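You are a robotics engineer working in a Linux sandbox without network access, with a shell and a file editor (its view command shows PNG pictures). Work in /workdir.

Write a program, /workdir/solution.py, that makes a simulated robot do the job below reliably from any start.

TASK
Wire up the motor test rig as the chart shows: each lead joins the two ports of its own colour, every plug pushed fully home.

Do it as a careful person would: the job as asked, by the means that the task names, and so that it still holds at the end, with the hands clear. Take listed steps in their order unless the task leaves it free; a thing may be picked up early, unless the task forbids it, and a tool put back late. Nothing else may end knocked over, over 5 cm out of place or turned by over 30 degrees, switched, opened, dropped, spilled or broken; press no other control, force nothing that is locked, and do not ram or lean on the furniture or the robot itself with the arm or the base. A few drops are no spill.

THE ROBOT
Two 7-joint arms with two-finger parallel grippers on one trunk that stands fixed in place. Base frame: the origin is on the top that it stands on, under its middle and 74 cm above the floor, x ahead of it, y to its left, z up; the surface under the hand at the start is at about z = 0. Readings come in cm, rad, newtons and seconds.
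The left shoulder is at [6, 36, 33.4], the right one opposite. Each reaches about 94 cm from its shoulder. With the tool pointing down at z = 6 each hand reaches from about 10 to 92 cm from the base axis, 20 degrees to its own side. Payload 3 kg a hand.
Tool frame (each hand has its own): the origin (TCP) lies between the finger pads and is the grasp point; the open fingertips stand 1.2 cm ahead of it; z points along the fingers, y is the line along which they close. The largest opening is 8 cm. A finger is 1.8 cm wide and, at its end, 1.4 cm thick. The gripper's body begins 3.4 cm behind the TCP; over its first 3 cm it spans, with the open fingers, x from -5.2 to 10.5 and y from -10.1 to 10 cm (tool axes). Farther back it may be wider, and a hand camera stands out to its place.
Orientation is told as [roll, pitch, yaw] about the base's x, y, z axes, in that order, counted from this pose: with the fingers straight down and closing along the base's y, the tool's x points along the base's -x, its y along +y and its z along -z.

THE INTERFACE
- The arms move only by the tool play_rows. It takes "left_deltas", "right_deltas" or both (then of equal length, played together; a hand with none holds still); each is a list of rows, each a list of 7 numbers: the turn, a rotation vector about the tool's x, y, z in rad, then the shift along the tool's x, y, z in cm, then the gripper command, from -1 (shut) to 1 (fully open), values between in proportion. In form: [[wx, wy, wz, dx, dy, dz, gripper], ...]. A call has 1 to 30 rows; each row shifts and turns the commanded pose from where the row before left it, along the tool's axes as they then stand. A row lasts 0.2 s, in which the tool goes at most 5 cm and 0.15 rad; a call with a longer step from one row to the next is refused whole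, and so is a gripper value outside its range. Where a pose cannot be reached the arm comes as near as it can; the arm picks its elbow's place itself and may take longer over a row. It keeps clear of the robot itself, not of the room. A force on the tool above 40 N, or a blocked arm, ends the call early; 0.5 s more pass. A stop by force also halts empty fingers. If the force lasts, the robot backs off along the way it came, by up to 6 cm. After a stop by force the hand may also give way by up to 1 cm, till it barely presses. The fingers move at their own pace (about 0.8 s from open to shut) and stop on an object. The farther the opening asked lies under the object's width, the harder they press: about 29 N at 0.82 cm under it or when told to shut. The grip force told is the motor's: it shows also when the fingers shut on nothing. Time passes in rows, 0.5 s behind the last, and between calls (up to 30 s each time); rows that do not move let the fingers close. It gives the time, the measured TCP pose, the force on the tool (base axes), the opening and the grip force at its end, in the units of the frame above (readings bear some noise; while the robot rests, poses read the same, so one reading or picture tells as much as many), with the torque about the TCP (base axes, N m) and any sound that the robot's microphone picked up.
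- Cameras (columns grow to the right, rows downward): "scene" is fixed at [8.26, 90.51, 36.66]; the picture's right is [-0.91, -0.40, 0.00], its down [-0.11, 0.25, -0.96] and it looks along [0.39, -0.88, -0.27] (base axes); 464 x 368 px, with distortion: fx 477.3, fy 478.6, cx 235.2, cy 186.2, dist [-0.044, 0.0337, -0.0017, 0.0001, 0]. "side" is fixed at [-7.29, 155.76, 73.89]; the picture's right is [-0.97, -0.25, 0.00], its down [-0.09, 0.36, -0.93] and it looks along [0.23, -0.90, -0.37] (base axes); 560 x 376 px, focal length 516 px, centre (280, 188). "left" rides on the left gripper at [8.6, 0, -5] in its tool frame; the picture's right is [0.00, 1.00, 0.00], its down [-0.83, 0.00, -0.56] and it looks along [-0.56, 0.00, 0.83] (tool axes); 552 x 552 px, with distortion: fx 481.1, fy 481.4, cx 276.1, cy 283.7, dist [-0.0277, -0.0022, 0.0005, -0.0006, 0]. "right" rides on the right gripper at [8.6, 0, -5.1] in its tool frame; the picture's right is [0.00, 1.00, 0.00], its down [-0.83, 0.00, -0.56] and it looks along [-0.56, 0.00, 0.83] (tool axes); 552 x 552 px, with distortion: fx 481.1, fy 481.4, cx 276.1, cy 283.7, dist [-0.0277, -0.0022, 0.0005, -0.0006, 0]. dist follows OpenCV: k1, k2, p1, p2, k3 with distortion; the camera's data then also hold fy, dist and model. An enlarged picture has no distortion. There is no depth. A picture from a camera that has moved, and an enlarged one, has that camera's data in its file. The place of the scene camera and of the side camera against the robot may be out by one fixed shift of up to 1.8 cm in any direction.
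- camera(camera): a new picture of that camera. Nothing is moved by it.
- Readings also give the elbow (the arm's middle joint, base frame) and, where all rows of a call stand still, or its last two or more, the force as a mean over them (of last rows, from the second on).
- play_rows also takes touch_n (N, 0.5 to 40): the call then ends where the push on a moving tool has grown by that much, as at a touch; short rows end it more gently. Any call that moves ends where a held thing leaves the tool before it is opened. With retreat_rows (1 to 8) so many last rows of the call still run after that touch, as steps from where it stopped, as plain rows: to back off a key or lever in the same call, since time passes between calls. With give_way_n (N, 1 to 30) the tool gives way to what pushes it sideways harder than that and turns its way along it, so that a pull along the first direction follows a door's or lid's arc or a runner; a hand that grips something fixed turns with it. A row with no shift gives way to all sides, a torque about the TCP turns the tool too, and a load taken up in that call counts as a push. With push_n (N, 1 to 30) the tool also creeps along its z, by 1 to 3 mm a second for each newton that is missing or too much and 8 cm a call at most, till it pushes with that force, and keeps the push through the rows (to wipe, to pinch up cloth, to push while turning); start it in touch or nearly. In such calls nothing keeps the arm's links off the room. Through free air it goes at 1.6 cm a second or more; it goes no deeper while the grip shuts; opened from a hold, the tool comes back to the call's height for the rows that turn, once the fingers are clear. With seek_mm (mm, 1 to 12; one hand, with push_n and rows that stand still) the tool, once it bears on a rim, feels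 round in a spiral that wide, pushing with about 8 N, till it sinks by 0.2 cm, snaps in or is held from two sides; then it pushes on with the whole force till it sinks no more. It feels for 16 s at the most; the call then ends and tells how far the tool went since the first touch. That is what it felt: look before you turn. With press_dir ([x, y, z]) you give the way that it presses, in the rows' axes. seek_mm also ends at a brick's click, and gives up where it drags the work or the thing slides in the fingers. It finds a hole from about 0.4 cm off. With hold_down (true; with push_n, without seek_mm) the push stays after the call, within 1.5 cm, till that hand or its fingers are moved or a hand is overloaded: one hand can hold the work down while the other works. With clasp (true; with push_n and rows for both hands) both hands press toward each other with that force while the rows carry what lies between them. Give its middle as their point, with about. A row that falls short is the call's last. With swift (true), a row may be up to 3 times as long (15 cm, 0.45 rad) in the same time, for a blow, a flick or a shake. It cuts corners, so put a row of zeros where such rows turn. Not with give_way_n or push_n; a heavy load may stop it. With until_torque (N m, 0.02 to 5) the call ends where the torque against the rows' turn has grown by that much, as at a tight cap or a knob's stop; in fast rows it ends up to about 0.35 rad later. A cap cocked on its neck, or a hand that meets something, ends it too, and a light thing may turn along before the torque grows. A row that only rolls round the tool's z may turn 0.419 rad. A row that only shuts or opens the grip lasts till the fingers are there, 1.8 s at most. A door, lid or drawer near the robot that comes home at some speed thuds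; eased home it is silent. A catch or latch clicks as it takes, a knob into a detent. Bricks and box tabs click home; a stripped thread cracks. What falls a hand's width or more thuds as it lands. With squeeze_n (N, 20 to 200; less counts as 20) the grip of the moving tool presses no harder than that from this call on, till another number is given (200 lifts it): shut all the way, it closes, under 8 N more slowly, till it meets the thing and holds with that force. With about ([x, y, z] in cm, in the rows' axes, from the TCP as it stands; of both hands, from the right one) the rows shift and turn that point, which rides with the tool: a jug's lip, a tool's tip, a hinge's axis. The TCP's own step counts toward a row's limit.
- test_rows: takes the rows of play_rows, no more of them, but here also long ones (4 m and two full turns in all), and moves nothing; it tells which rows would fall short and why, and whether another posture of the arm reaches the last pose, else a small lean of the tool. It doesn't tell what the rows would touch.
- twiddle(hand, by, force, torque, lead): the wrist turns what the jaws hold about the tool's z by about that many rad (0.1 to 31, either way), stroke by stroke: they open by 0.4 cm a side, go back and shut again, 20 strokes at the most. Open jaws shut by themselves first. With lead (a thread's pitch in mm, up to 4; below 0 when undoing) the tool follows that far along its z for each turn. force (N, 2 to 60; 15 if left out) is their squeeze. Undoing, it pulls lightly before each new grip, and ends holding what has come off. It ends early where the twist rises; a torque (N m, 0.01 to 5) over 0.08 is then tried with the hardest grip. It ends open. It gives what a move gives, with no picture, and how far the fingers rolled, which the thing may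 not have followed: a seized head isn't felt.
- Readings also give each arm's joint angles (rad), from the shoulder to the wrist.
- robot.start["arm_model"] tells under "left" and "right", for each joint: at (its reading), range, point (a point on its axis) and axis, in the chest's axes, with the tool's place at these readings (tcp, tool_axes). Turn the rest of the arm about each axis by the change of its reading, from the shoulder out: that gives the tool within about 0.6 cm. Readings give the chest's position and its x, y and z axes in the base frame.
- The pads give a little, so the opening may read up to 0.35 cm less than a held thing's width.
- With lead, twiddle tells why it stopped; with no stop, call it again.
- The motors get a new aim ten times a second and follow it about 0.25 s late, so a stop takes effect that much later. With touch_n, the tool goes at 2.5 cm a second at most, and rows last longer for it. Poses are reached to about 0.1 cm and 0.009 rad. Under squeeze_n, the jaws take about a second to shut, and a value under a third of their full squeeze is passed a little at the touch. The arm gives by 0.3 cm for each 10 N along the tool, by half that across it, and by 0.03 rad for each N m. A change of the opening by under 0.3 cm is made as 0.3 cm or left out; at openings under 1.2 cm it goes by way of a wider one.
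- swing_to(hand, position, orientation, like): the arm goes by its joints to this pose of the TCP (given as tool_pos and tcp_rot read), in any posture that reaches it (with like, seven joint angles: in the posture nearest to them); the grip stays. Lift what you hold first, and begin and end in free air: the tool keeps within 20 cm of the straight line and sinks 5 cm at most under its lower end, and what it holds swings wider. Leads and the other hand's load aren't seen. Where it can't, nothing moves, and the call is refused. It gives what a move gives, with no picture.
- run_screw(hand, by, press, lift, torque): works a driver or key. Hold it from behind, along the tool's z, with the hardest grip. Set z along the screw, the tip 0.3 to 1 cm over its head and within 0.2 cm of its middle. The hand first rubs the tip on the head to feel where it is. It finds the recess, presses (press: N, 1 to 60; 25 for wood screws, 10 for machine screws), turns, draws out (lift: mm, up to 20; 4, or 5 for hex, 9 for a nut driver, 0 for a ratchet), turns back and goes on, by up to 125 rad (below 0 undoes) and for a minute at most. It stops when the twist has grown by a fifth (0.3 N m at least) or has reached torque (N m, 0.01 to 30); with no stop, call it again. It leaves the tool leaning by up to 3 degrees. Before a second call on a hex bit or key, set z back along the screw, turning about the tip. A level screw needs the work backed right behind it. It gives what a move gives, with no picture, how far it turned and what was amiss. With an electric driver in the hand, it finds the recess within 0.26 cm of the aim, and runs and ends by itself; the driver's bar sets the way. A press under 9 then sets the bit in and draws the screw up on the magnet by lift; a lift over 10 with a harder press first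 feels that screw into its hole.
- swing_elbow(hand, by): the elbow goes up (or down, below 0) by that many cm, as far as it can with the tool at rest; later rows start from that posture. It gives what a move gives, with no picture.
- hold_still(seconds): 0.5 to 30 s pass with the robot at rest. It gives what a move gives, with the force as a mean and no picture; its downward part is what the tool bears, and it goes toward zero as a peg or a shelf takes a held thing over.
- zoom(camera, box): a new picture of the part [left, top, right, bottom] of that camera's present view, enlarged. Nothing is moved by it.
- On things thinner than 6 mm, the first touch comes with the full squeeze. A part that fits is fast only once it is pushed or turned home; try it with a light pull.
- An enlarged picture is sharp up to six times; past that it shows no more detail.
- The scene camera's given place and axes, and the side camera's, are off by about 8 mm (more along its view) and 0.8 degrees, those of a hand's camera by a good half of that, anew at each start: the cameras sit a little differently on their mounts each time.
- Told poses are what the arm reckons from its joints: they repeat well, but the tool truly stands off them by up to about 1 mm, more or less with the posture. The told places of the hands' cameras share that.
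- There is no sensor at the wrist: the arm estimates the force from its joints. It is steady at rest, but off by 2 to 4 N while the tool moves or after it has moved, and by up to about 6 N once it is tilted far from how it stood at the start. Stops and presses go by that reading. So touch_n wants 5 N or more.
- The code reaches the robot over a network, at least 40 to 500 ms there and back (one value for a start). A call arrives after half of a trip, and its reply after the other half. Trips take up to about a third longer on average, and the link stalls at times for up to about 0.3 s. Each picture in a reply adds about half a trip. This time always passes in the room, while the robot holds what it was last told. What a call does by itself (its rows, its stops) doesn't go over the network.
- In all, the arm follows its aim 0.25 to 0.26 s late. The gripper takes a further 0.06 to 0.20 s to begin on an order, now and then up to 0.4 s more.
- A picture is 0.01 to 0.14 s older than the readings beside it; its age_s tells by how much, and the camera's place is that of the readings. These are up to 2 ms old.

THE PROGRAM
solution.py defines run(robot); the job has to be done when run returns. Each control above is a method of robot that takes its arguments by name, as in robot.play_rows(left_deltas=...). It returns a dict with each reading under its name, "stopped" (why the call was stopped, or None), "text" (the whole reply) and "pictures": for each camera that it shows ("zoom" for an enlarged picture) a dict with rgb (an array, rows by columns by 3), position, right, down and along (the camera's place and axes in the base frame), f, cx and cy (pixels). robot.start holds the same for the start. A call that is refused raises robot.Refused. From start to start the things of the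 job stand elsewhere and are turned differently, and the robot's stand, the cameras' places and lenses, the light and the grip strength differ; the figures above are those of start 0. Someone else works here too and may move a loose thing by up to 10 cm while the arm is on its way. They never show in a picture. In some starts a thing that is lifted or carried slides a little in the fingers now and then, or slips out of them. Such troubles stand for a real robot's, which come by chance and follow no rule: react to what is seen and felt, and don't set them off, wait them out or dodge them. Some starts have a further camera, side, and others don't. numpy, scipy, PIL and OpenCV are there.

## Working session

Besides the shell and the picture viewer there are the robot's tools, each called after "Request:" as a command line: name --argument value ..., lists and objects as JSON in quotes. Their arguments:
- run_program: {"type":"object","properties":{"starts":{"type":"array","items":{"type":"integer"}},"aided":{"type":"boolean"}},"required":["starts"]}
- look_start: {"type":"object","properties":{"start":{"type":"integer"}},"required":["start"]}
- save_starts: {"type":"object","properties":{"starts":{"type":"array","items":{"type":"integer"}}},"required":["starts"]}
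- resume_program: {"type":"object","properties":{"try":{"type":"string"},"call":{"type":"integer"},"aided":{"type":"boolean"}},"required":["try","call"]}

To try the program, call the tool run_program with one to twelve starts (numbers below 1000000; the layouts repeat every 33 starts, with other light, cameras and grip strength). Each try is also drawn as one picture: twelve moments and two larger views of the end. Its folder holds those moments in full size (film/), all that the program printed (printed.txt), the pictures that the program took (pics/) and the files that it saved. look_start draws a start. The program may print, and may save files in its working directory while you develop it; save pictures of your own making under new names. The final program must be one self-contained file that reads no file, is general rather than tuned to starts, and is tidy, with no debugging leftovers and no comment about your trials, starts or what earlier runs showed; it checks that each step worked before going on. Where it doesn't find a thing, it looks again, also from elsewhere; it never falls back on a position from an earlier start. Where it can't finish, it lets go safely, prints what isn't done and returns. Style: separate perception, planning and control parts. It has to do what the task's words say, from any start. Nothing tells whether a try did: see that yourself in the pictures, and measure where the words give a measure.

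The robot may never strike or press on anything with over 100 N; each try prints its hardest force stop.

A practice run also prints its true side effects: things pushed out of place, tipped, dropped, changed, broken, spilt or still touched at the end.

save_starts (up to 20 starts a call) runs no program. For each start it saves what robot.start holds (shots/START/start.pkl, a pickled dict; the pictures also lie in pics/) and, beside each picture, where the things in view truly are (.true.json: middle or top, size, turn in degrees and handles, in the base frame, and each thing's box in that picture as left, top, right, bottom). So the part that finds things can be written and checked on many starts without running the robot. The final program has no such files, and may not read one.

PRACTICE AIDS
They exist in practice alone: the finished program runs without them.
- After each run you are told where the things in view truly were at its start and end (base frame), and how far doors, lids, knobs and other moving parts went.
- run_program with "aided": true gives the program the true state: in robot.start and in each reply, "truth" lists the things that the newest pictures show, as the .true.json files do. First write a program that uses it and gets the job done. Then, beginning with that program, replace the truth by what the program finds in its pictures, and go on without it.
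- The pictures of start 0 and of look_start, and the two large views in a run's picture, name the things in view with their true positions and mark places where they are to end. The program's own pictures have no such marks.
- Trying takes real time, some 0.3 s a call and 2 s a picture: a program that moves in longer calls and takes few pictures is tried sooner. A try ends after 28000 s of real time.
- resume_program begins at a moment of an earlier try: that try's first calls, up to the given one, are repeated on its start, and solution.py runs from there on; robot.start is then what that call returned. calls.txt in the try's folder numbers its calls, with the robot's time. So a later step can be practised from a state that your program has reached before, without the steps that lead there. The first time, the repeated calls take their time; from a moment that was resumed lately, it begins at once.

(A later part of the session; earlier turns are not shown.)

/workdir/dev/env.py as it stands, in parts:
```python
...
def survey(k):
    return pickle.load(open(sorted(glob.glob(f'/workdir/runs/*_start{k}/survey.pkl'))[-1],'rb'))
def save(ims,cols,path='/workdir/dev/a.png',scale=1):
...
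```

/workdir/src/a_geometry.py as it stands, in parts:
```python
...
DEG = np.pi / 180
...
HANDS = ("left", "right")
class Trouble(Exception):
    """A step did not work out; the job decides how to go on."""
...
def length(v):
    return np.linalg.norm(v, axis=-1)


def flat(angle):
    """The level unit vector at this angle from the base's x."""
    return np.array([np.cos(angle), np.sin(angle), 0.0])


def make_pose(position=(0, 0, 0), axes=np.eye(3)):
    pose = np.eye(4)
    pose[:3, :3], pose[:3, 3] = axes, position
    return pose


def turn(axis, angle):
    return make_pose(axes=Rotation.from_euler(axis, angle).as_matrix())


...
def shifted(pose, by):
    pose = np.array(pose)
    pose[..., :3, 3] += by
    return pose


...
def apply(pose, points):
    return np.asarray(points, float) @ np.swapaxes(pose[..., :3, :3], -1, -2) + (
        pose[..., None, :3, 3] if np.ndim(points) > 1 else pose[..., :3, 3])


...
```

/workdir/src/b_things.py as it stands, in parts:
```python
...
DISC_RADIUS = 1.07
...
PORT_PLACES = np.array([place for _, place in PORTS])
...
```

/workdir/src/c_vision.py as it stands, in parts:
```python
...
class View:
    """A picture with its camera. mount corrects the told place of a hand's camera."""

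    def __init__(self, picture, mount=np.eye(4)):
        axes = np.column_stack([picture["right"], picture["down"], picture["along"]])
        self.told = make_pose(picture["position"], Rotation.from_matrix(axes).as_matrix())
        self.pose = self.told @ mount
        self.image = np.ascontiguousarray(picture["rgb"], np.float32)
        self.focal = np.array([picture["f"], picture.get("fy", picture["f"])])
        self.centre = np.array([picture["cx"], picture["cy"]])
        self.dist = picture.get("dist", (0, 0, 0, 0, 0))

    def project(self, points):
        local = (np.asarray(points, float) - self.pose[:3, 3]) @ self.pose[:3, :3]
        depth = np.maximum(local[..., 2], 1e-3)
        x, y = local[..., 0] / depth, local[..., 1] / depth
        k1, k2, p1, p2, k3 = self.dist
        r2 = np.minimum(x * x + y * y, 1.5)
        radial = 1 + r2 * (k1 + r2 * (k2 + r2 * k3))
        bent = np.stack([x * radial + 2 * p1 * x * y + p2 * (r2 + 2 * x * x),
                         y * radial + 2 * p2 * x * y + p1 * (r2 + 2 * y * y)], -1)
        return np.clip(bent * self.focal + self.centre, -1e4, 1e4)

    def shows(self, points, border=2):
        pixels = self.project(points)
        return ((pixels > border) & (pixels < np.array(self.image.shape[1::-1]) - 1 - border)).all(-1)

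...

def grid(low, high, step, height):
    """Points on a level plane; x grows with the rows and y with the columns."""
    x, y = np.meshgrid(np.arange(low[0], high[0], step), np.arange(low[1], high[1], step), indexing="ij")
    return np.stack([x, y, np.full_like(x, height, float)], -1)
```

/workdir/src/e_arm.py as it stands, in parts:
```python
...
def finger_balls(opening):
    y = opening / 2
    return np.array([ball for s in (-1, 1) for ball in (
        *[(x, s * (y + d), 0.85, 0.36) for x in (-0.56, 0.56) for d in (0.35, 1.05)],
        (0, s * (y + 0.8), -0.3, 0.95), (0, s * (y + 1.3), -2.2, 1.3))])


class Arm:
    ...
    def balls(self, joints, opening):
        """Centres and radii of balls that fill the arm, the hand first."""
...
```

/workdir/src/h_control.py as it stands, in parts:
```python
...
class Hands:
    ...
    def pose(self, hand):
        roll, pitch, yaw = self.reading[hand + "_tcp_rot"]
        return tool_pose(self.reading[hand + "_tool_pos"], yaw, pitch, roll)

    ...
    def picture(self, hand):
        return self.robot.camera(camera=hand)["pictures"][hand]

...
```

```bash
cd /workdir; cat src/e_arm.py src/f_room.py src/h_control.py
```

```text
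# =============================================================================
# Planning: the arms, the room, and ways through it
# =============================================================================

def hand_balls():
    """The hand as balls (x, y, z, radius) in the tool frame, the fingers left out."""
    balls = [(x, y, -4.2, 0.8) for x in (-1.25, 1.25) for y in np.linspace(-9.4, 9.4, 11)]
    balls += [(0, y, -7.2, 3.1) for y in np.linspace(-7.2, 7.2, 7)]
    balls += [(x, y, -9.0, 1.0) for x in (-1.6, 1.6) for y in (-9.3, 9.3)]
    balls += [(-4.4, y, z, 0.85) for y in (-1.2, 1.2) for z in (-6.3, -8.5)]
    balls += [(9.0, 0, -5.7, 1.8), (7.0, 0, -7.6, 0.8), (5.5, 0, -9.0, 0.8)]
    balls += [(0, 6.5, -13.5, 2.8), (0, 0, -13.0, 4.8), (0, 0, -18.0, 5.0), (0, 0, -23.5, 5.5)]
    return np.array(balls)


HAND_BALLS = hand_balls()


def finger_balls(opening):
    y = opening / 2
    return np.array([ball for s in (-1, 1) for ball in (
        *[(x, s * (y + d), 0.85, 0.36) for x in (-0.56, 0.56) for d in (0.35, 1.05)],
        (0, s * (y + 0.8), -0.3, 0.95), (0, s * (y + 1.3), -2.2, 1.3))])


class Arm:
    """Kinematics of one arm, for many postures at once."""

    def __init__(self, start, hand):
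        model = start["arm_model"][hand]
        chest = make_pose(start["chest position"], np.array(start["chest axes"]).T)
        self.side = 1 if hand == "left" else -1
        self.at = np.array(model["at"])
        self.points = apply(chest, model["point"])
        self.axes = unit(np.array(model["axis"]) @ chest[:3, :3].T)
        self.tool = chest @ make_pose(model["tcp"], Rotation.from_matrix(np.array(model["tool_axes"]).T).as_matrix())
        self.low, self.high = np.array(model["range"]).T
        self.skew = np.array([np.cross(np.eye(3), axis) for axis in self.axes])

    def frames(self, joints):
        """The tool's poses, and a point on each joint's axis with that axis."""
        change = (joints - self.at)[..., None, None]
        turns = np.eye(3) + np.sin(change) * self.skew + (1 - np.cos(change)) * (self.skew @ self.skew)
        axes, shift = np.tile(np.eye(3), (len(joints), 1, 1)), np.zeros((len(joints), 3))
        points, lines = [], []
        for i in range(7):
            points.append(axes @ self.points[i] + shift)
            lines.append(axes @ self.axes[i])
            axes = axes @ turns[:, i]
            shift = points[-1] - axes @ self.points[i]
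        poses = np.tile(np.eye(4), (len(joints), 1, 1))
        poses[:, :3, :3], poses[:, :3, 3] = axes @ self.tool[:3, :3], axes @ self.tool[:3, 3] + shift
        return poses, np.stack(points, 1), np.stack(lines, 1)

    def poses(self, joints):
        return self.frames(joints)[0]

    def margins(self, joints):
        return np.minimum(joints - self.low, self.high - joints)

    def step(self, joints, goals, ease=0.0, damping=1e-4, turning=1.0):
        """One least-squares step toward the goals; ease moves the elbow toward a restful posture."""
        poses, points, lines = self.frames(joints)
        jacobian = np.concatenate([np.cross(lines, poses[:, None, :3, 3] - points) / 100, turning * lines], 2)
        spin = Rotation.from_matrix(goals[..., :3, :3] @ poses[:, :3, :3].transpose(0, 2, 1)).as_rotvec()
        error = np.concatenate([(goals[..., :3, 3] - poses[:, :3, 3]) / 100, turning * spin], 1)
        wish = np.maximum(0.55 - (joints - self.low), 0) - np.maximum(0.55 - (self.high - joints), 0)
        wish[:, 2] -= 0.12 * joints[:, 2]
        elbow = points[:, 3]
        outward = self.side * np.cross(lines[:, :3], elbow[:, None] - points[:, :3])[..., 1]
        wish[:, :3] += 0.003 * outward * (np.clip(self.side * elbow[:, 1:2], 20, 36) - self.side * elbow[:, 1:2])
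        wish *= ease
        need = error - (wish[:, None] @ jacobian)[:, 0]
        gram = jacobian.transpose(0, 2, 1) @ jacobian + damping * np.eye(6)
        move = wish + (jacobian @ np.linalg.solve(gram, need[..., None]))[..., 0]
        return joints + move / np.maximum(1, np.abs(move).max(1, keepdims=True) / 0.6), length(error)

    def follow(self, joints, goals):
        """The postures that the arm takes by itself on a short way to the goals."""
        for _ in range(4):
            joints, error = self.step(joints, goals)
        return joints, error < 3e-3

    def strain(self, joints):
        """How awkward postures are; infinite where they will not do."""
        margins = self.margins(joints)
        elbow = self.frames(joints)[1][:, 3]
        cost = (np.maximum(1 - margins / 0.5, 0) ** 2).sum(1) + 0.2 * joints[:, 2] ** 2
        fit = (margins > [0.2, 0.2, 0.2, 0.07, 0.25, 0.27, 0.27]).all(1)
        return np.where(fit & (elbow[:, 2] > 42) & (np.abs(elbow[:, 1] * self.side - 26) < 13), cost, np.inf)

    def postures(self, goals, near=None):
        """The best posture for each goal, and its strain."""
        seeds = np.array([[0.5, 0.2, 0, 2.3, a, 0.8, b] for a in (-1.6, 0, 1.6) for b in (-2.8, -0.8, 1.2)])
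        joints, targets = np.tile(seeds, (len(goals), 1)), np.repeat(goals, len(seeds), 0)
        for i in range(26):
            joints, error = self.step(joints, targets, ease=0.7 * (i < 22), damping=2e-3 if i < 18 else 1e-4)
            joints = np.clip(joints, self.low, self.high)
        cost = np.where(error < 2e-3, self.strain(joints), np.inf)
        if near is not None:
            cost = cost + 0.05 * length(joints - near)
        cost = cost.reshape(len(goals), -1)
        best = cost.argmin(1)
        return joints.reshape(len(goals), -1, 7)[np.arange(len(goals)), best], cost.min(1)

    def balls(self, joints, opening):
        """Centres and radii of balls that fill the arm, the hand first."""
        poses, points, lines = self.frames(joints)
        hand = np.vstack([finger_balls(opening), HAND_BALLS])
        shoulder, upper, elbow, wrist = (points[:, i] for i in (0, 2, 3, 4))
        along, across = -self.side * lines[:, 4], -lines[:, 5]
        links = [(wrist, 5.5), (wrist + 8 * across, 5.5), (wrist - 9 * along + 8 * across, 4.0),
                 (wrist - 17 * along + 6 * across, 4.5), (wrist - 25 * along + across, 6.0),
                 (wrist - 33 * along, 6.5), (elbow - 5 * lines[:, 3], 6.5), (elbow + 5 * lines[:, 3], 6.5),
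                 (0.25 * shoulder + 0.75 * upper, 7.0)]
        centres = np.concatenate([apply(poses, hand[:, :3]), np.stack([c for c, _ in links], 1)], 1)
        return centres, np.r_[hand[:, 3], [r for _, r in links]]
class Room:
    """What stands around the hands. Distances have each thing's safety margin taken off."""

    def __init__(self):
        self.rig = None
        self.chart = None
        self.seated = []

    def chart_distance(self, points):
        if self.chart is None:
            x, side, z = points[..., 0] - 45, -np.inf, points[..., 2]
        else:
            x, y, z = np.moveaxis(apply(inverse(self.chart), points), -1, 0)
            side = np.abs(y) - CHART_WIDTH / 2
        face = z * np.sin(CHART_LEAN) - x * np.cos(CHART_LEAN)
        outside = np.stack(np.broadcast_arrays(face, side, z - CHART_HEIGHT), -1)
        return length(np.maximum(outside, 0)) + np.minimum(outside.max(-1), 0) - 1.0

    def rig_distance(self, points):
        if self.rig is None:
            return points[..., 2] - 6
        local = apply(inverse(self.rig), points)
        distances = [box_distance(local, *box) for box in [RIG_PLATE] + RIG_PARTS]
        distances += [box_distance(points, port, port + 3.0 * UP) - 0.6 for port in self.seated]
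        return np.min(distances, 0)

    @staticmethod
    def fixed_distance(points):
        """The table, the robot's stand and the bounds of the work space."""
        x, y, z = np.moveaxis(points, -1, 0)
        mirrored = np.stack([x, np.abs(y), z], -1)
        return np.min([z, y + 53, 74 - x,
                       box_distance(points, (-20, -2, 0), (2, 2, 12)) - 4.5,
                       box_distance(points, (-30, 0, 0), (-3, 0, 100)) - 4.5,
                       box_distance(mirrored, (-5, 36, 0), (6, 36, 8)) - 9.0,
                       box_distance(mirrored, (6, 36, 0), (6, 36, 30)) - 8.5,
                       length(mirrored - (6, 36, 33)) - 12.0,
                       box_distance(points, (14, 41, 0), (80, 80, 3.5)),
                       box_distance(points, (14, 52, 0), (80, 80, 14)),
                       box_distance(points, (47, 41, 0), (80, 80, 27))], 0)

    def distance(self, points):
        return np.min([self.fixed_distance(points), self.chart_distance(points), self.rig_distance(points)], 0)


class Load:
    """A plug in a hand. Its lead either hangs free or ends in a port, the anchor."""

    HANG = 25.0
    TETHER = CABLE_LENGTH - 4.5

    def __init__(self, shape, hold, anchor=None):
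        self.shape, self.hold, self.anchor = shape, hold, anchor

    def slack(self, poses):
        """How far the hand may still go before the cable pulls, or before its free end drags."""
        end = self.shape.points(poses @ self.hold, self.shape.end)[..., 0, :]
        if self.anchor is None:
            return end[..., 2] - self.HANG
        return self.TETHER - length(end - self.anchor - 3.3 * UP)


class Router:
    """Checks postures against the room and the other arm, and finds ways between them."""

    ROOMY = 1.5

    def __init__(self, start, room):
        self.arms = {hand: Arm(start, hand) for hand in HANDS}
        self.room = room
        self.random = np.random.default_rng(0)

    def room_clearance(self, hand, joints, opening):
        centres, radii = self.arms[hand].balls(joints, opening)
        return (self.room.distance(centres) - radii)[:, :-1].min(1)

    def arm_clearance(self, hand, joints, opening, partner_joints, partner_opening):
        own, own_radii = self.arms[hand].balls(joints, opening)
        theirs, their_radii = self.arms[other(hand)].balls(partner_joints, partner_opening)
        squares = (own ** 2).sum(-1)[:, :, None] + (theirs ** 2).sum(-1)[:, None] - 2 * own @ theirs.swapaxes(1, 2)
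        return (np.sqrt(np.maximum(squares, 0)) - own_radii[:, None] - their_radii).min((1, 2))

    def route(self, hand, state, goal, load=None):
        """Postures on a free way from the arm's state to the goal posture, or None.

        state gives each hand's (joints, opening)."""
        arm = self.arms[hand]
        (start, opening), (partner, partner_opening) = state[hand], state[other(hand)]

        def measures(joints):
            poses, points, _ = arm.frames(joints)
            return np.array([self.room_clearance(hand, joints, opening) - self.ROOMY,
                             self.arm_clearance(hand, joints, opening, partner[None], partner_opening) - 2.5,
                             10 * (arm.margins(joints).min(1) - 0.12),
                             points[:, 3, 1] * arm.side - 12,
                             load.slack(poses) if load else np.zeros(len(joints))])

        floor = np.minimum(measures(np.array([start, goal])).min(1) - 0.15, 0)

        def free(joints):
            return (measures(joints).min(1) >= floor).all()

        for attempt in range(120):
            way = self.trial_way(arm, start, goal, min(attempt / 30, 1.0)) if attempt else joint_line(start, goal)
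            if free(way[::4]) and free(way):
                return self.corners(arm, way, free)
        return None

    def trial_way(self, arm, start, goal, spread):
        """A way on which the tool keeps to a straight line but for a random bulge."""
        joints = joint_line(start, goal)
        share = np.linspace(0, 1, len(joints))[:, None]
        bulge = np.sin(np.pi * share) ** self.random.uniform(0.6, 1)
        ends = arm.poses(np.array([start, goal]))[:, :3, 3]
        detour = self.random.normal((-3, 3 * arm.side, 5), 7) * spread * self.random.uniform()
        places = ends[0] + share * (ends[1] - ends[0]) + bulge * detour
        inner = (joints + bulge * self.random.normal(0, 0.5 * spread, 7))[1:-1]
        for _ in range(4):
            goals = arm.poses(inner)
            goals[:, :3, 3] = places[1:-1]
            inner = arm.step(inner, goals, turning=0.15)[0]
        return np.vstack([start, inner, goal])

    @staticmethod
    def corners(arm, way, free):
        """As few postures of the way as keep each swing between them short and free."""
        corners, at = [], 0
        while at < len(way) - 1:
            to = len(way) - 1
            while to > at + 1:
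                if np.abs(way[to] - way[at]).max() < 1.3:
                    line = joint_line(way[at], way[to])
                    heights = arm.poses(line)[:, 2, 3]
                    if heights.min() > min(heights[0], heights[-1]) - 3 and free(line):
                        break
                to = at + max(1, (to - at) * 4 // 5)
            corners.append(way[to])
            at = to
        return corners


def joint_line(start, goal):
    return np.linspace(start, goal, int(np.clip(np.abs(goal - start).max() / 0.04, 12, 70)))
# =============================================================================
# Control
# =============================================================================

class Hands:
    """The robot's calls, with its latest readings and the hands' commanded openings."""

    def __init__(self, robot):
        self.robot = robot
        self.reading = robot.start
        self.opening = {hand: 8.0 for hand in HANDS}

    def pose(self, hand):
        roll, pitch, yaw = self.reading[hand + "_tcp_rot"]
        return tool_pose(self.reading[hand + "_tool_pos"], yaw, pitch, roll)

    def joints(self, hand):
        return np.array(self.reading[hand + "_joint angles"])

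    def width(self, hand):
        return self.reading[hand + "_grip_width"]

    def force(self, hand):
        return np.array(self.reading[hand + "_ft_force"])

    def state(self):
        return {hand: (self.joints(hand), self.width(hand)) for hand in HANDS}

    def heard(self, sound):
        return any(line.startswith("heard") and sound in line for line in self.reading["text"].splitlines())

    def play(self, hand, poses, **options):
        """Lead the tool through the poses; tells why it was stopped, if it was."""
        steps = inverse(np.concatenate([self.pose(hand)[None], poses[:-1]])) @ poses
        rows = np.column_stack([Rotation.from_matrix(steps[:, :3, :3]).as_rotvec(), steps[:, :3, 3],
                                np.full(len(steps), self.opening[hand] / 4 - 1)])
        rows[:, :6] = rows[:, :6].round(6)
        for first in range(0, len(rows), 30):
            self.reading = self.robot.play_rows(**{hand + "_deltas": rows[first:first + 30].tolist()}, **options)
            if self.reading["stopped"]:
                break
        return self.reading["stopped"]

    def slide(self, hand, goal, step=2.5):
        """Go straight to the goal, which has to be reached."""
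        stopped = self.play(hand, straight(self.pose(hand), goal, step))
        if stopped or length((self.pose(hand) - goal)[:3, 3]) > 0.6 or angle_between(self.pose(hand), goal) > 0.06:
            raise Trouble(f"the {hand} hand did not get there ({stopped or 'out of reach'})")

    def probe(self, hand, goal, newtons, step=0.07):
        """Creep toward the goal; tells whether the tool met something."""
        return bool(self.play(hand, straight(self.pose(hand), goal, step), touch_n=newtons))

    def stand(self, hand, rows=1, **options):
        return self.play(hand, np.array([self.pose(hand)] * rows), **options)

    def fingers(self, hand, opening):
        self.opening[hand] = opening
        self.stand(hand)

    def swing(self, hand, arm, joints, halvings=3):
        pose = arm.poses(joints[None])[0]
        try:
            self.reading = self.robot.swing_to(
                hand=hand, position=pose[:3, 3].tolist(), like=joints.tolist(),
                orientation=Rotation.from_matrix(pose[:3, :3] @ TOOL_DOWN).as_euler("xyz").tolist())
        except self.robot.Refused as refusal:
            if not halvings:
                raise Trouble(f"the {hand} arm would not swing ({refusal})")
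            self.swing(hand, arm, (self.joints(hand) + joints) / 2, halvings - 1)
            self.swing(hand, arm, joints, halvings - 1)
        if self.reading["stopped"]:
            raise Trouble(f"the {hand} arm was stopped ({self.reading['stopped']})")

    def picture(self, hand):
        return self.robot.camera(camera=hand)["pictures"][hand]

    def enlarged(self, hand, box):
        return self.robot.zoom(camera=hand, box=[int(round(v)) for v in box])["pictures"]["zoom"]
```

```bash
cd /workdir; cat dev/x_survey.py dev/env.py dev/truths.py dev/ba0.py dev/build.py dev/last.sh dev/t7.py
```

```text
import pickle,time,traceback
CAMERA=make_pose((8.6,0,-5),np.column_stack([(0,1,0),unit((-.83,0,-.56)),unit((-.56,0,.83))]))
def viewing_pose(target,distance,yaw,pitch):
    pose=tool_pose((0,0,0),yaw,pitch); cam=pose@CAMERA
    return shifted(pose,np.asarray(target)-distance*cam[:3,2]-cam[:3,3])
def rest(s): return tool_pose((37,s*36,29),-s*90*DEG,0)
def run(robot):
    log=[]; F=open('log.txt','w')
    try: run2(robot,log,F)
    except Exception as e: traceback.print_exc(file=F); print('EXC',str(e)[:100])
    pickle.dump(log,open('survey.pkl','wb')); F.close()
def run2(robot,log,F):
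    H=Hands(robot); room=Room(); R=Router(robot.start,room)
    def go(h,pose):
        q,c=R.arms[h].postures(pose[None],H.joints(h))
        if not np.isfinite(c[0]): print('no posture',h,pose[:3,3]); return False
        cl=R.room_clearance(h,q,8)[0]; ac=R.arm_clearance(h,q,8,H.joints(other(h))[None],8)[0]
        if min(cl,ac-2)<0: print('no room',h,pose[:3,3],cl,ac); return False
        t=time.time(); way=R.route(h,H.state(),q[0])
        if way is None: print('no way',h,pose[:3,3]); return False
        for j in way: H.swing(h,R.arms[h],j)
        print(h,len(way),H.reading['t'],ac,np.abs(H.joints(h)-q[0]).max().round(3),(H.pose(h)-pose)[:3,3].round(2),file=F); return True
    def look(h,tag):
        r=robot.camera(camera=h); log.append((tag,h,r['pictures'][h],r.get('truth'),H.pose(h)))
    for h in HANDS:
        p=H.pose(h); H.slide(h,shifted(p,UP*max(36-p[2,3],0.1)),4)
    for h in HANDS:
        s=R.arms[h].side
        for x,y in ((40,22),(15,19)):
            if go(h,viewing_pose((x,s*y,0),46,0,34*DEG)): look(h,'over')
        if h=='right' and go(h,viewing_pose((42,-36,0),42,0,25*DEG)): look(h,'wall')
        go(h,rest(s)); look(h,'rest')
    for h in HANDS:
        s=R.arms[h].side
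        if go(h,viewing_pose((35,3,0),40,0,34*DEG)): look(h,'mid')
        for yaw,pitch in ((0,5),(-50,5),(-95,0),(-95,28),(-140,30)):
            if go(h,viewing_pose((34,3,2.6),27,s*yaw*DEG,pitch*DEG)): look(h,'cal')
        go(h,rest(s))
import sys,glob,pickle,json,time
for _p in sorted(glob.glob('/workdir/src/*.py')): exec(compile(open(_p).read(),_p,'exec'))
np.set_printoptions(precision=2,suppress=True,linewidth=170)
def start(k): return pickle.load(open(f'/workdir/shots/{k}/start.pkl','rb'))
def loadpic(path):
    c=json.load(open(path[:-4]+'.json')); c['rgb']=cv2.imread(path)[:,:,::-1].copy(); return c
def survey(k):
    return pickle.load(open(sorted(glob.glob(f'/workdir/runs/*_start{k}/survey.pkl'))[-1],'rb'))
def save(ims,cols,path='/workdir/dev/a.png',scale=1):
    h=max(i.shape[0] for i in ims); w=max(i.shape[1] for i in ims); out=[]
    for i in ims:
        if i.ndim==2: i=np.dstack([i]*3)
        o=np.zeros((h+2,w+2,3),np.uint8); o[:i.shape[0],:i.shape[1]]=np.clip(i,0,255); out.append(o)
    while len(out)%cols: out.append(out[0]*0)
    a=np.vstack([np.hstack(out[i:i+cols]) for i in range(0,len(out),cols)])
    cv2.imwrite(path,cv2.resize(a,None,fx=scale,fy=scale,interpolation=cv2.INTER_AREA)[:,:,::-1])
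import json,glob,numpy as np,collections
def things(k):
    T={}
    for f in glob.glob(f'/workdir/shots/{k}/pics/*.true.json'):
        for t in json.load(open(f))['things']: T[(t['name'],tuple(t.get('centre',t.get('top',()))))]=t
    return list(T.values())
if __name__=='__main__':
    np.set_printoptions(precision=1,suppress=True,linewidth=160)
    D=collections.defaultdict(list)
    for k in range(33):
        for t in things(k): D[t['name']].append(t)
    for n,L in D.items():
        C=np.array([t['centre'] for t in L if 'centre' in t])
        print(n,len(L),C.min(0) if len(C) else '',C.max(0) if len(C) else '',{tuple(t.get('size',())) for t in L} if len({tuple(t.get('size',())) for t in L})<4 else 'many', (min(t.get('yaw',0) for t in L),max(t.get('yaw',0) for t in L)))
        if n.endswith('lead'):
            print('   len',np.sort([np.linalg.norm(np.array(t['corners'])[:,None,:2]-np.array(t['corners'])[None,:,:2],axis=2).max() for t in L])[[0,len(L)//2,-1]])
import sys; sys.path.insert(0,'/workdir/dev')
from cam import *
from scipy.spatial.transform import Rotation as Rot
from scipy.optimize import least_squares
from scipy.ndimage import map_coordinates
np.set_printoptions(precision=3,suppress=True,linewidth=150)
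log=pickle.load(open('runs/007_start0/cal.pkl','rb'))[:14]
names='mB mY mO cB cY cO cK cR cW rW bR bK'.split()
P=np.array([(2.8,-5.9),(0,-5.9),(-2.8,-5.9),(2.8,0),(0,0),(-2.8,0),(2.1,6.6),(-1.6,6.6),(-4.9,3.3),(-10.2,3.0),(-8.7,12.9),(-8.7,15.3)])+[37.4,0.7]
P=np.c_[P,np.full(12,3.0)]
def corr(c,e):
    c=dict(c); R=np.column_stack([c['right'],c['down'],c['along']]); c['position']=c['position']+R@e[:3]
    R=R@Rot.from_rotvec(e[3:]).as_matrix(); c['right'],c['down'],c['along']=R.T; return c
def disc(c,p,rng,R=1.05):
    im=cv2.GaussianBlur(c['rgb'].astype(np.float32),(0,0),0.7)
    a=np.linspace(0,2*np.pi,48,endpoint=False); D=np.c_[np.cos(a),np.sin(a),0*a]
    def samp(X):
        u=proj(c,X); return np.stack([map_coordinates(im[...,k],[u[...,1],u[...,0]],order=1) for k in range(3)],-1)
    if rng>0:
        g=np.arange(-rng,rng+.01,.07); O=np.stack(np.meshgrid(g,g,[0]),-1).reshape(-1,3)+p
        d=samp(O[:,None]+D*(R-.1)).max(-1)-samp(O[:,None]+D*(R+.1)).max(-1)
        p=O[np.argmax(np.minimum(d,40).mean(1))]
    for it in range(2):
        r=np.arange(R-.16,R+.161,.01); S=samp(p+D[:,None]*r[:,None]).max(-1)
        G=np.maximum(-np.gradient(S,axis=1),0); G=np.maximum(G-.4*G.max(1,keepdims=True),0)
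        rr=(G*r).sum(1)/(G.sum(1)+1e-6)
        f=least_squares(lambda x:D[:,:2]@x[:2]+x[2]-rr,[0,0,R],loss='cauchy',f_scale=.01)
        p=p+[f.x[0],f.x[1],0]
    return proj(c,p[None])[0],f.x[2],np.mean(abs(f.fun)<.03)
E={'left':np.zeros(6),'right':np.zeros(6)}
for rng in (0.9,0.3,0):
    obs=[]
    for i,(n,r,c) in enumerate(log):
        for j in range(12):
            u,rad,q=disc(corr(c,E[n]),P[j],rng)
            if q>.7 and u.min()>20 and u.max()<530: obs.append((i,j,u,rad))
    def res(x):
        Ee={'left':x[:6],'right':x[6:12]};Q=x[12:].reshape(-1,3)
        cs=[corr(c,Ee[n]) for n,r,c in log]
        return np.concatenate([proj(cs[i],Q[j][None])[0]-u for i,j,u,_ in obs])
    f=least_squares(res,np.r_[E['left'],E['right'],P.ravel()],loss='soft_l1',f_scale=1)
    E={'left':f.x[:6],'right':f.x[6:12]};P=f.x[12:].reshape(-1,3)
    print(len(obs),np.sqrt(np.mean(f.fun**2)),E)
for j in range(12): print(names[j],P[j],P[j]-P[4],np.median([o[3] for o in obs if o[1]==j]))
R=f.fun.reshape(-1,2)
for i in range(len(log)):
    m=np.array([o[0]==i for o in obs]); print(i,m.sum(),R[m].mean(0),R[m].std(0))
for n,r,c in log:
    Rt=Rot.from_euler('xyz',r[n+'_tcp_rot']).as_matrix()@np.diag([-1,1,-1])
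    print(n,Rt.T@(c['position']-r[n+'_tool_pos']),Rt.T@c['along'],Rt.T@c['right'])
pickle.dump((E,P),open('dev/ba0.pkl','wb'))
import sys,glob
parts=sorted(glob.glob('/workdir/src/*.py'))+sys.argv[1:]
open('/workdir/solution.py','w').write('\n\n\n'.join(open(p).read().strip('\n') for p in parts)+'\n')
#!/bin/bash
d=$(ls -dt /workdir/runs/* | head -1); echo $d
cat $d/printed.txt | cut -c1-420
f=$(ls $d/pics/*.png 2>/dev/null| grep -v 000_ | tail -${2:-12})
[ -n "$f" ] && python3 /workdir/dev/m.py /workdir/dev/a.png ${1:-3} $f
exec(open('dev/env.py').read())
ims=[]
for k in range(11,33):
    L=survey(k); V=[View(p) for t,h,p,_,_ in L if t=='over']; W=[View(p) for t,h,p,_,_ in L if t=='wall'][0]
    G=grid((0,-60),(66,46),.2,0); im=np.zeros(G.shape)
    for v,m in ((W,G[...,1]<-30),(V[1],G[...,1]>0),(V[3],G[...,1]<=0),(V[0],(G[...,1]>0)&(G[...,0]>22)),(V[2],(G[...,1]<=0)&(G[...,0]>22))):
        m=m&v.shows(G); im[m]=v.sample(G)[m]
    ims.append(im)
save(ims,4,scale=.8)
```

```bash
cd /workdir; cat > dev/t8.py <<'E'
exec(open('dev/env.py').read())
k=int(sys.argv[1]); L=survey(k)
print([(t,h) for t,h,*_ in L])
ims=[p['rgb'] for t,h,p,_,_ in L if t in('over','mid')]+[p['rgb'] for t,h,p,_,_ in L if t=='cal'][:3]
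save(ims,3)
E
python3 dev/t8.py 13; ls start0/pics
```

```text
[('over', 'left'), ('over', 'left'), ('rest', 'left'), ('over', 'right'), ('over', 'right'), ('wall', 'right'), ('rest', 'right'), ('mid', 'left'), ('cal', 'left'), ('cal', 'left'), ('cal', 'left'), ('cal', 'left'), ('cal', 'left'), ('mid', 'right'), ('cal', 'right'), ('cal', 'right'), ('cal', 'right'), ('cal', 'right'), ('cal', 'right')]
000_left.json
000_left.png
000_right.json
000_right.png
000_scene.json
000_scene.png
000_side.json
000_side.png
```

View /workdir/dev/a.png

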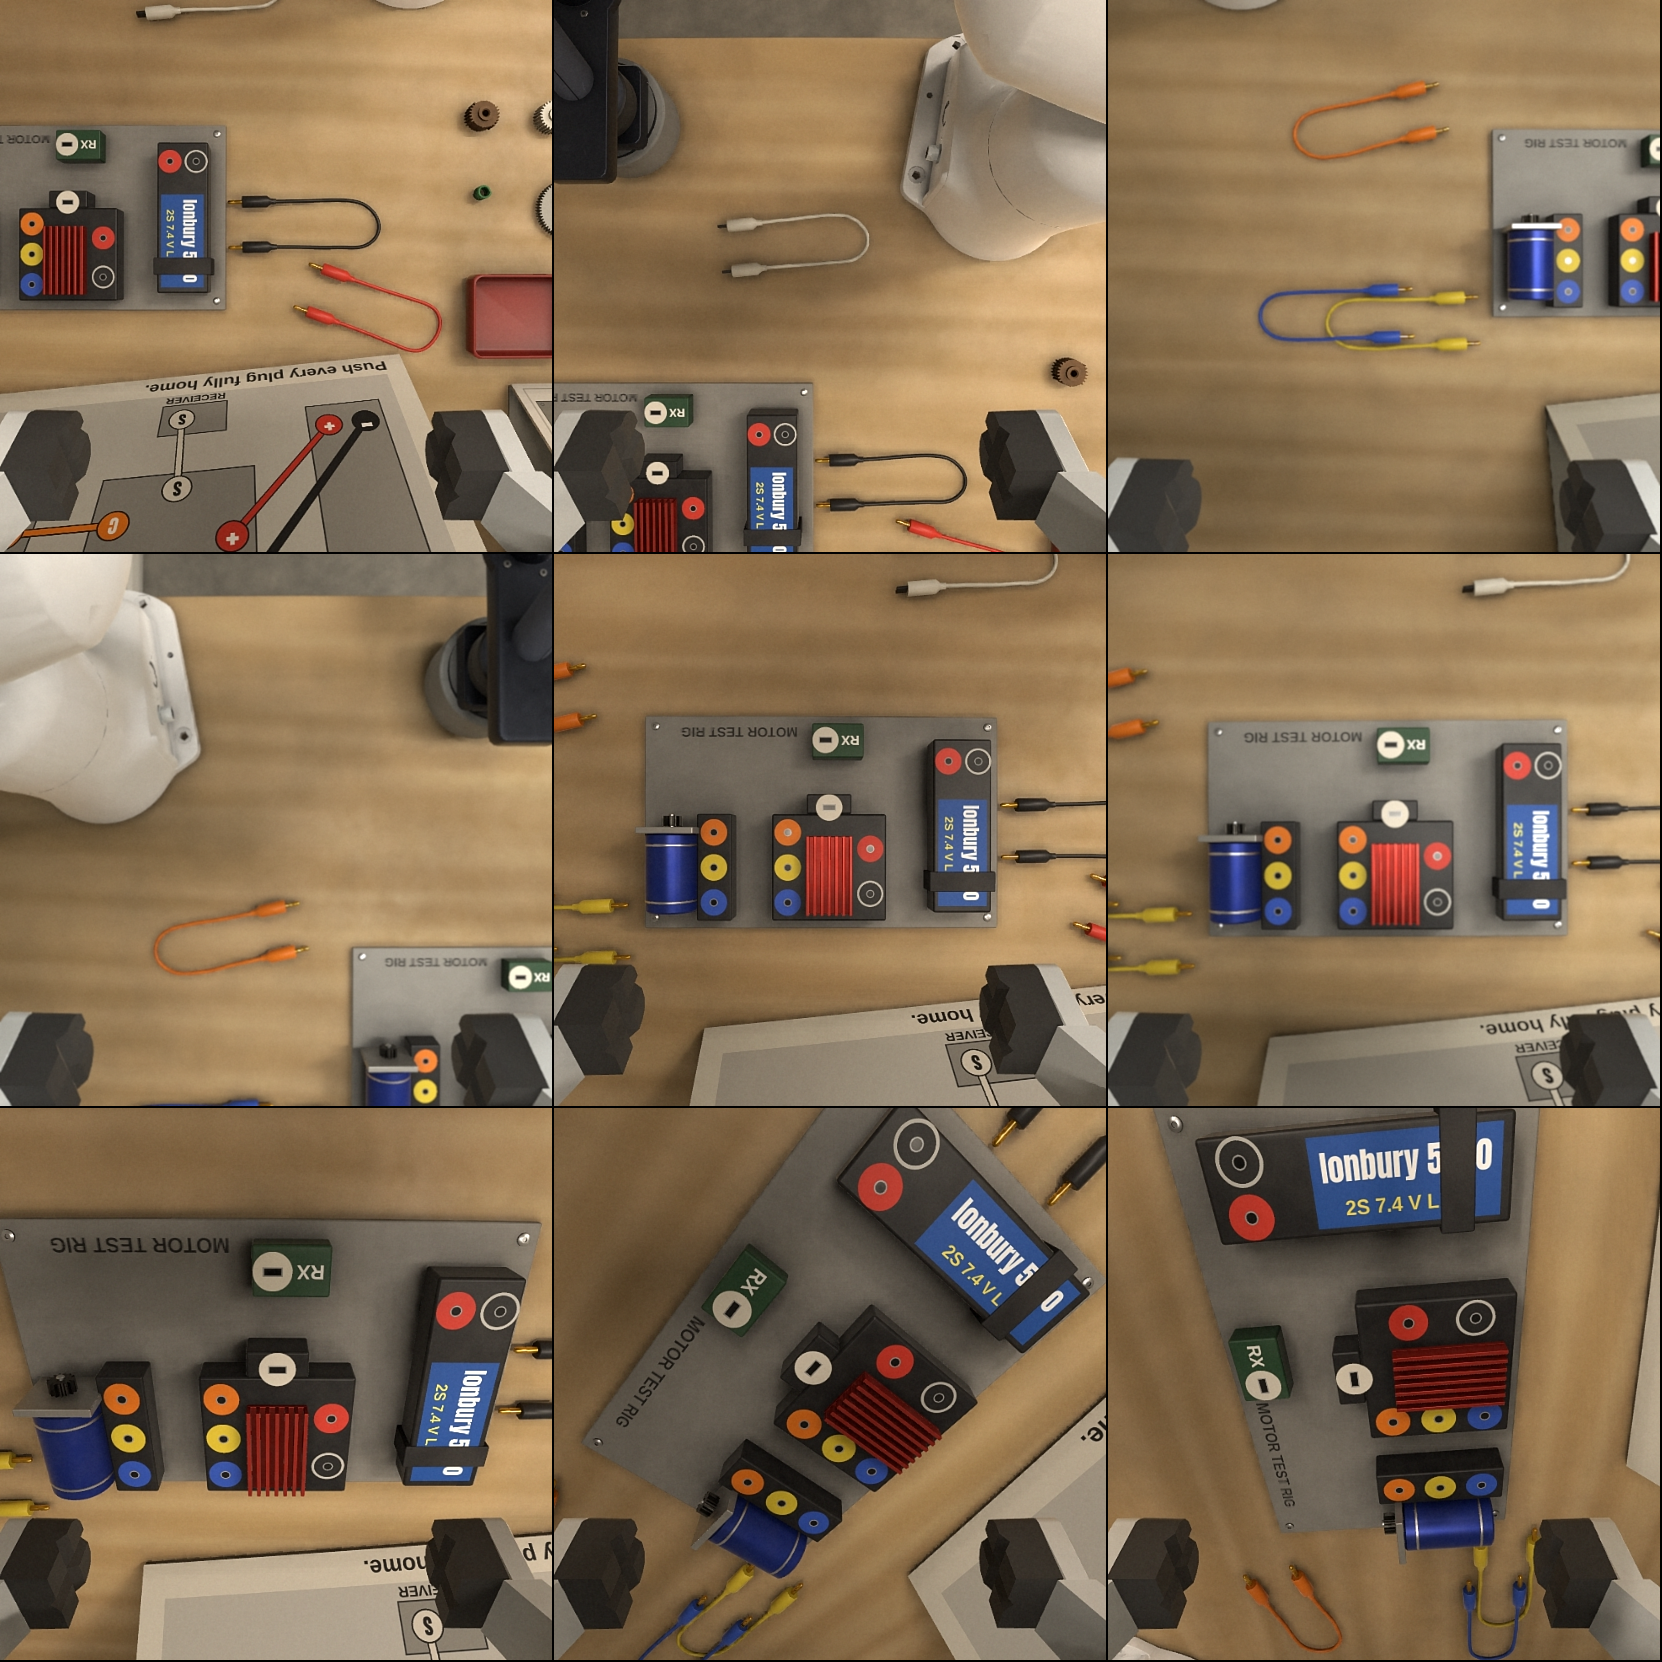

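View /workdir/start0/pics/000_scene.png

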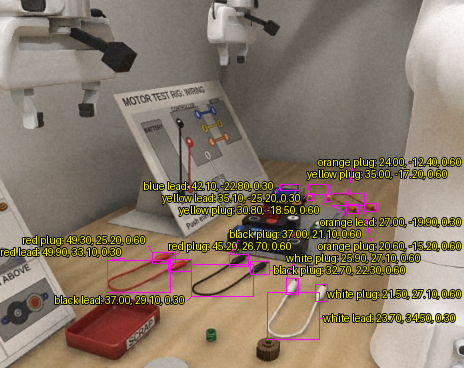

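```bash
cd /workdir; python3 dev/truths.py; python3 - <<'E'
exec(open('dev/env.py').read())
L=survey(0)
for t in L[7][3][:40]: print({k:v for k,v in t.items() if k not in('box',)}) if 'plug' in t['name'] and 'red' in t['name'] or 'port' in t['name'] and 'red' in t['name'] else None
print({t['name'] for l in L for t in l[3]})
print({k:v for k,v in L[0][2].items() if k!='rgb'})
E
```

```text
red lead 33 [36.6 25.3  0.3] [50.6 35.3  0.4] {()} (0, 0)
   len [ 9.9 10.  10.1]
red plug 66 [34.  17.4  0.6] [51.7 29.8  0.6] {(1.1, 1.1, 4.7)} (-178.0, 177.0)
black lead 33 [19.1 21.   0.3] [41.1 35.4  0.5] {()} (0, 0)
   len [10.2 10.3 10.4]
black plug 66 [19.6 13.1  0.6] [39.6 28.8  0.6] {(1.1, 1.1, 4.7)} (-180.0, 180.0)
blue lead 33 [ 31.5 -34.4   0.3] [ 55.3 -19.8   0.5] {()} (0, 0)
   len [10.2 10.3 10.5]
yellow lead 33 [ 22.6 -30.1   0.3] [ 43.6 -19.9   0.4] {()} (0, 0)
   len [10.1 10.2 10.9]
yellow plug 66 [ 18.4 -22.7   0.6] [ 45.5 -12.9   0.6] {(1.1, 1.1, 4.7)} (-178.0, 175.0)
orange lead 33 [  6.9 -32.    0.3] [ 30.8 -10.4   0.5] {()} (0, 0)
   len [10.1 10.2 10.3]
orange plug 66 [  2.9 -25.1   0.6] [28.3 -2.7  0.6] {(1.1, 1.1, 4.7)} (-178.0, 179.0)
white lead 33 [ 4.4 16.8  0.3] [35.2 34.6  0.3] {()} (0, 0)
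   len [10.2 10.3 10.4]
white plug 7 [15.3 10.4  0.6] [34.7 28.9  0.6] {(1.2, 1.2, 4.2)} (-176.0, -39.0)
blue plug 58 [ 28.8 -28.    0.6] [ 54.1 -12.2   0.6] {(1.1, 1.1, 4.7)} (-176.0, 179.0)
wiring chart 1 [58.5  2.8 13.3] [58.5  2.8 13.3] {(42.0, 19.3, 26.5)} (-94.0, -94.0)
{'name': 'red plug', 'centre': [45.2, 26.7, 0.6], 'size': [1.1, 1.1, 4.7], 'yaw': 162.0, 'tilt': 90, 'foot_top_z': [0.0, 1.1]}
{'name': 'red plug', 'centre': [49.3, 25.2, 0.6], 'size': [1.1, 1.1, 4.7], 'yaw': 162.0, 'tilt': 90, 'foot_top_z': [0.0, 1.1]}
{'red plug', 'red lead', 'orange lead', 'yellow lead', 'orange plug', 'white plug', 'black lead', 'blue plug', 'white lead', 'yellow plug', 'black plug', 'blue lead'}
{'position': array([39.93, 21.83, 45.94]), 'right': array([-0.,  1.,  0.]), 'down': array([1., 0., 0.]), 'along': array([ 0.,  0., -1.]), 'f': 481.1, 'cx': 276.1, 'cy': 283.7, 'fy': 481.4, 'dist': array([-0.03, -0.  ,  0.  , -0.  ,  0.  ]), 'model': 'radial', 'age_s': 0.05}
```

```bash
cd /workdir; python3 - <<'E'
import re
s=open('src/c_vision.py').read()
s=s.replace('''    """A picture with its camera. mount corrects the told place of a hand's camera."""

    def __init__(self, picture, mount=np.eye(4)):
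''','''    """A picture with its camera. mount corrects the told place of a hand's camera, and
    balls (centres, radii) are parts of the robot that may be in the way."""

    def __init__(self, picture, mount=np.eye(4), balls=((), ())):
''')
s=s.replace('''        self.dist = picture.get("dist", (0, 0, 0, 0, 0))
''','''        self.dist = picture.get("dist", (0, 0, 0, 0, 0))
        self.depth = np.full(self.image.shape[:2], 1e3, np.float32)
        for depth, centre, radius in sorted(zip(self.local(np.reshape(balls[0], (-1, 3)))[:, 2], *balls),
                                            key=lambda ball: -ball[0]):
            if depth > radius + 1:
                size = self.focal[0] * radius / np.sqrt(depth ** 2 - radius ** 2) * length(centre - self.place) / depth
                cv2.circle(self.depth, self.project(centre).astype(int).tolist(), int(size), float(depth), -1)
        self.depth[:2] = self.depth[-2:] = self.depth[:, :2] = self.depth[:, -2:] = 0

    @property
    def place(self):
        return self.pose[:3, 3]

    def local(self, points):
        return (np.asarray(points, float) - self.place) @ self.pose[:3, :3]
''')
s=s.replace("local = (np.asarray(points, float) - self.pose[:3, 3]) @ self.pose[:3, :3]\n        depth","local = self.local(points)\n        depth")
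a=s.index("    def shows("); b=s.index("def grid(")
s=s[:a]+'''    def shows(self, points):
        """Whether the points lie in the picture, and not behind the robot."""
        depth = self.local(points)[..., 2]
        return (depth > 1) & (depth < self.sample(points, self.depth))

    def sample(self, points, image=None):
        """The picture's (or another image's) values where the points appear."""
        return lookup(self.image if image is None else image, self.project(points))


def lookup(image, pixels):
    places = np.asarray(pixels, np.float32).reshape(-1, 2)
    padded = np.resize(places, (len(places) // 512 + 1, 512, 2))
    values = cv2.remap(image, padded, None, cv2.INTER_LINEAR, borderMode=cv2.BORDER_REPLICATE)
    return values.reshape(-1, *image.shape[2:])[:len(places)].reshape(np.shape(pixels)[:-1] + image.shape[2:])


def ring(radius, count=40):
    return radius * np.array([flat(angle) for angle in np.arange(count) * 2 * np.pi / count])


'''+s[b:]
open('src/c_vision.py','w').write(s)
E
cat > src/d1_rig.py <<'E'
def find_rig(view):
    """The rig's rough pose from the pattern of its ports, or None."""
    step, height = 0.1, PORT_PLACES[4, 2]
    points = grid(view.place - 30, view.place + 30, step, height)
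    brightness = np.log(view.sample(points).max(-1) + 15)
    rims = np.zeros(brightness.shape, np.float32)
    for inner, outer in zip(ring((DISC_RADIUS - 0.13) / step, 16), ring((DISC_RADIUS + 0.2) / step, 16)):
        rims += np.clip(moved(brightness, inner) - moved(brightness, outer), -0.2, 0.35) / (16 * 0.35)
    rims = cv2.dilate(rims * view.shows(points), np.ones((7, 7)))[::2, ::2]
    best = (0.45, None)
    for yaw in np.arange(-180, 180, 2.0) * DEG:
        score = np.mean([moved(rims, place / (2 * step)) for place in apply(turn("z", yaw), PORT_PLACES)], 0)
        score = cv2.blur(score, (3, 3))
        if score.max() > best[0]:
            origin = points[::2, ::2].reshape(-1, 3)[score.argmax()] * (1, 1, 0)
            best = (score.max(), shifted(turn("z", yaw), origin))
    return best[1]


def moved(image, by):
    """The image in which each pixel holds the value found `by` (rows, columns) away."""
    return cv2.warpAffine(image, np.float32([[1, 0, -by[1]], [0, 1, -by[0]]]), image.shape[::-1])


def locate_disc(view, place, reach):
    """The middle of the port's disc within reach of the place, or None."""
    brightness = cv2.GaussianBlur(view.image.max(-1), (0, 0), 0.7)
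    rays = ring(1.0)
    if not view.shows(place + (DISC_RADIUS + 0.1) * rays).all():
        return None
    trials = (place + grid((-reach, -reach), (reach, reach), 0.07, 0)).reshape(-1, 1, 3)
    inner, outer = (view.sample(trials + (DISC_RADIUS + d) * rays, brightness) for d in (-0.1, 0.1))
    place = trials[np.minimum(np.log((inner + 15) / (outer + 15)), 0.3).mean(1).argmax(), 0]
    radii = DISC_RADIUS + np.linspace(-0.16, 0.16, 33)
    terms = np.column_stack([rays[:, :2], np.ones(len(rays))])
    for _ in range(2):
        drop = -np.gradient(view.sample(place + rays[:, None] * radii[:, None], brightness), axis=1)
        drop = np.maximum(drop - 0.5 * drop.max(1, keepdims=True), 0) + 1e-9
        rim = drop @ radii / drop.sum(1)
        fit = least_squares(lambda x: terms @ x - rim, (0, 0, DISC_RADIUS), loss="cauchy", f_scale=0.015)
        place = place + (*fit.x[:2], 0)
    return place if np.mean(np.abs(fit.fun) < 0.035) > 0.7 else None


def small_pose(values):
    return make_pose(values[:3], Rotation.from_rotvec(values[3:]).as_matrix())


def calibrate(views, rig):
    """The camera's mount and the rig's pose that fit the ports in all views of one hand."""
    spread = np.array([0.5, 0.5, 0.5, 0.012, 0.012, 0.012, 2, 2, 0.05, 1e-3, 1e-3, 0.05])
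    values = np.zeros(12)

    def places(x):
        for view in views:
            view.pose = view.told @ small_pose(x[:6])
        return apply(rig @ small_pose(x[6:]), PORT_PLACES)

    def misfit(x):
        ports = places(x)
        errors = [view.project(ports[seen]) - pixels for view, (seen, pixels) in zip(views, sightings)]
        return np.r_[np.concatenate(errors).ravel() / 3, x / spread]

    for reach in (0.9, 0.5, 0.2):
        ports, sightings = places(values), []
        for view in views:
            discs = [locate_disc(view, port, reach) for port in ports]
            seen = [i for i, disc in enumerate(discs) if disc is not None]
            sightings.append((seen, view.project(np.reshape([discs[i] for i in seen], (-1, 3)))))
        if sum(len(seen) >= 5 for seen, _ in sightings) < 3:
            raise Trouble("too few ports were seen")
        fit = least_squares(misfit, values, x_scale=spread, loss="soft_l1", f_scale=0.7)
        values = fit.x
    places(values)
    calibrate.last = (fit, sightings)
    return small_pose(values[:6]), rig @ small_pose(values[6:])
E
cat >> dev/env.py <<'E'
def own_balls(tool,opening):
    b=finger_balls(opening); return apply(tool,b[:,:3]),b[:,3]+0.15
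E
cat > dev/t9.py <<'E'
exec(open('dev/env.py').read())
out={};RES=[]
for k in range(33):
    L=survey(k); t0=time.time()
    v=[View(p,balls=own_balls(T,8)) for t,h,p,_,T in L if t=='mid'][0]
    rig=find_rig(v); t1=time.time()
    if rig is None: print(k,'none'); continue
    o={}
    for hand in HANDS:
        V=[View(p,balls=own_balls(T,8)) for t,h,p,_,T in L if t in('mid','cal') and h==hand]
        m,r=calibrate(V,rig); fit,S=calibrate.last; o[hand]=(m,r,fit.x,np.sqrt(np.mean(fit.fun[:-12]**2))*3,sum(len(s) for s,_ in S))
        e=fit.fun[:-12].reshape(-1,2)*3
        RES.append((k,hand,[(vv.told,vv.focal,vv.centre,vv.dist,s,px) for vv,(s,px) in zip(V,S)],m,r))
    out[k]=o
    print(k,rig[:2,3],o['left'][1][:3,3],(o['left'][1]-o['right'][1])[:3,3],round(np.arctan2(r[1,0],r[0,0])/DEG,1),'L',o['left'][2][:3],o['left'][2][3:6]*100,round(o['left'][3],2),o['left'][4],'R',round(o['right'][3],2),o['right'][4],round(t1-t0,1),round(time.time()-t1,1))
pickle.dump(out,open('dev/cal.pkl','wb'));pickle.dump(RES,open('dev/calres.pkl','wb'))
E
python3 dev/t9.py
```

```text
0 [37.17  0.69] [37.59  0.27  0.  ] [-0.03 -0.15  0.01] -0.1 L [-0.39  0.13  0.15] [-0.82 -0.07  0.01] 0.26 70 R 0.19 71 1.3 8.2
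1 [37.87 -0.01] [37.82  0.26  0.01] [ 0.05  0.02 -0.  ] 0.4 L [ 0.4   0.01 -0.15] [ 0.04 -0.13  0.11] 0.27 70 R 0.29 72 1.3 8.1
2 [38.11 -0.16] [37.81  0.28 -0.01] [0.02 0.05 0.  ] -0.3 L [ 0.15 -0.2  -0.63] [0.05 0.47 0.09] 0.26 72 R 0.23 71 1.6 8.4
3 [37.86  0.28] [37.71  0.42 -0.01] [-0.07  0.13 -0.01] -0.1 L [ 0.1  -0.09  0.37] [-0.1   0.5  -0.06] 0.3 69 R 0.17 72 1.3 8.5
4 [37.93  0.32] [37.74  0.26 -0.01] [ 0.03 -0.06 -0.01] -0.4 L [ 0.01 -0.09  0.3 ] [ 0.37 -0.07 -0.1 ] 0.32 69 R 0.19 71 1.3 8.4
5 [38.09 -3.99] [37.75 -4.8  -0.  ] [-0.04 -0.04 -0.  ] 0.4 L [ 0.04  0.05 -0.17] [ 0.56 -1.68  0.65] 0.85 68 R 0.22 68 1.3 8.4
6 [27.38  0.27] [27.71  0.16 -0.  ] [ 0.12 -0.14 -0.01] -0.4 L [ 0.07  0.42 -0.79] [-0.68 -0.27 -0.21] 0.19 57 R 0.34 56 1.2 7.4
7 [37.65  0.65] [37.83  0.39 -0.  ] [ 0.04  0.1  -0.  ] 0.1 L [-0.4   0.2  -0.15] [-0.01  0.1   0.09] 0.17 69 R 0.23 71 1.0 7.6
8 [37.38 -0.34] [37.63  0.24 -0.02] [-0.01 -0.05 -0.02] 0.2 L [0.26 0.27 0.01] [0.27 0.65 0.1 ] 0.35 71 R 0.23 71 1.2 7.6
9 [37.75  0.05] [37.62  0.4  -0.02] [-0.14  0.08  0.  ] -0.2 L [ 0.06 -0.19 -0.34] [-0.06  0.41  0.16] 0.31 71 R 0.5 71 1.2 8.3
10 [37.08  0.16] [37.6   0.27 -0.  ] [-0.06 -0.11  0.01] 0.4 L [-0.05  0.54 -0.63] [-0.09  0.3  -0.08] 0.3 70 R 0.36 72 1.3 8.5
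11 [37.48  0.43] [37.73  0.27 -0.01] [-0.11 -0.   -0.02] -0.1 L [-0.14  0.4  -0.59] [0.37 0.07 0.16] 0.33 71 R 0.29 71 1.2 8.3
12 [37.88  0.99] [37.79  0.2  -0.01] [ 0.01  0.04 -0.01] -0.1 L [-0.83  0.05  0.07] [0.2  0.24 0.08] 0.26 70 R 0.28 72 1.2 8.1Traceback (most recent call last):
  File "/workdir/dev/t9.py", line 11, in <module>
    m,r=calibrate(V,rig); fit,S=calibrate.last; o[hand]=(m,r,fit.x,np.sqrt(np.mean(fit.fun[:-12]**2))*3,sum(len(s) for s,_ in S))
        ~~~~~~~~~^^^^^^^
  File "/workdir/src/d1_rig.py", line 71, in calibrate
    raise Trouble("too few ports were seen")
Trouble: too few ports were seen
```

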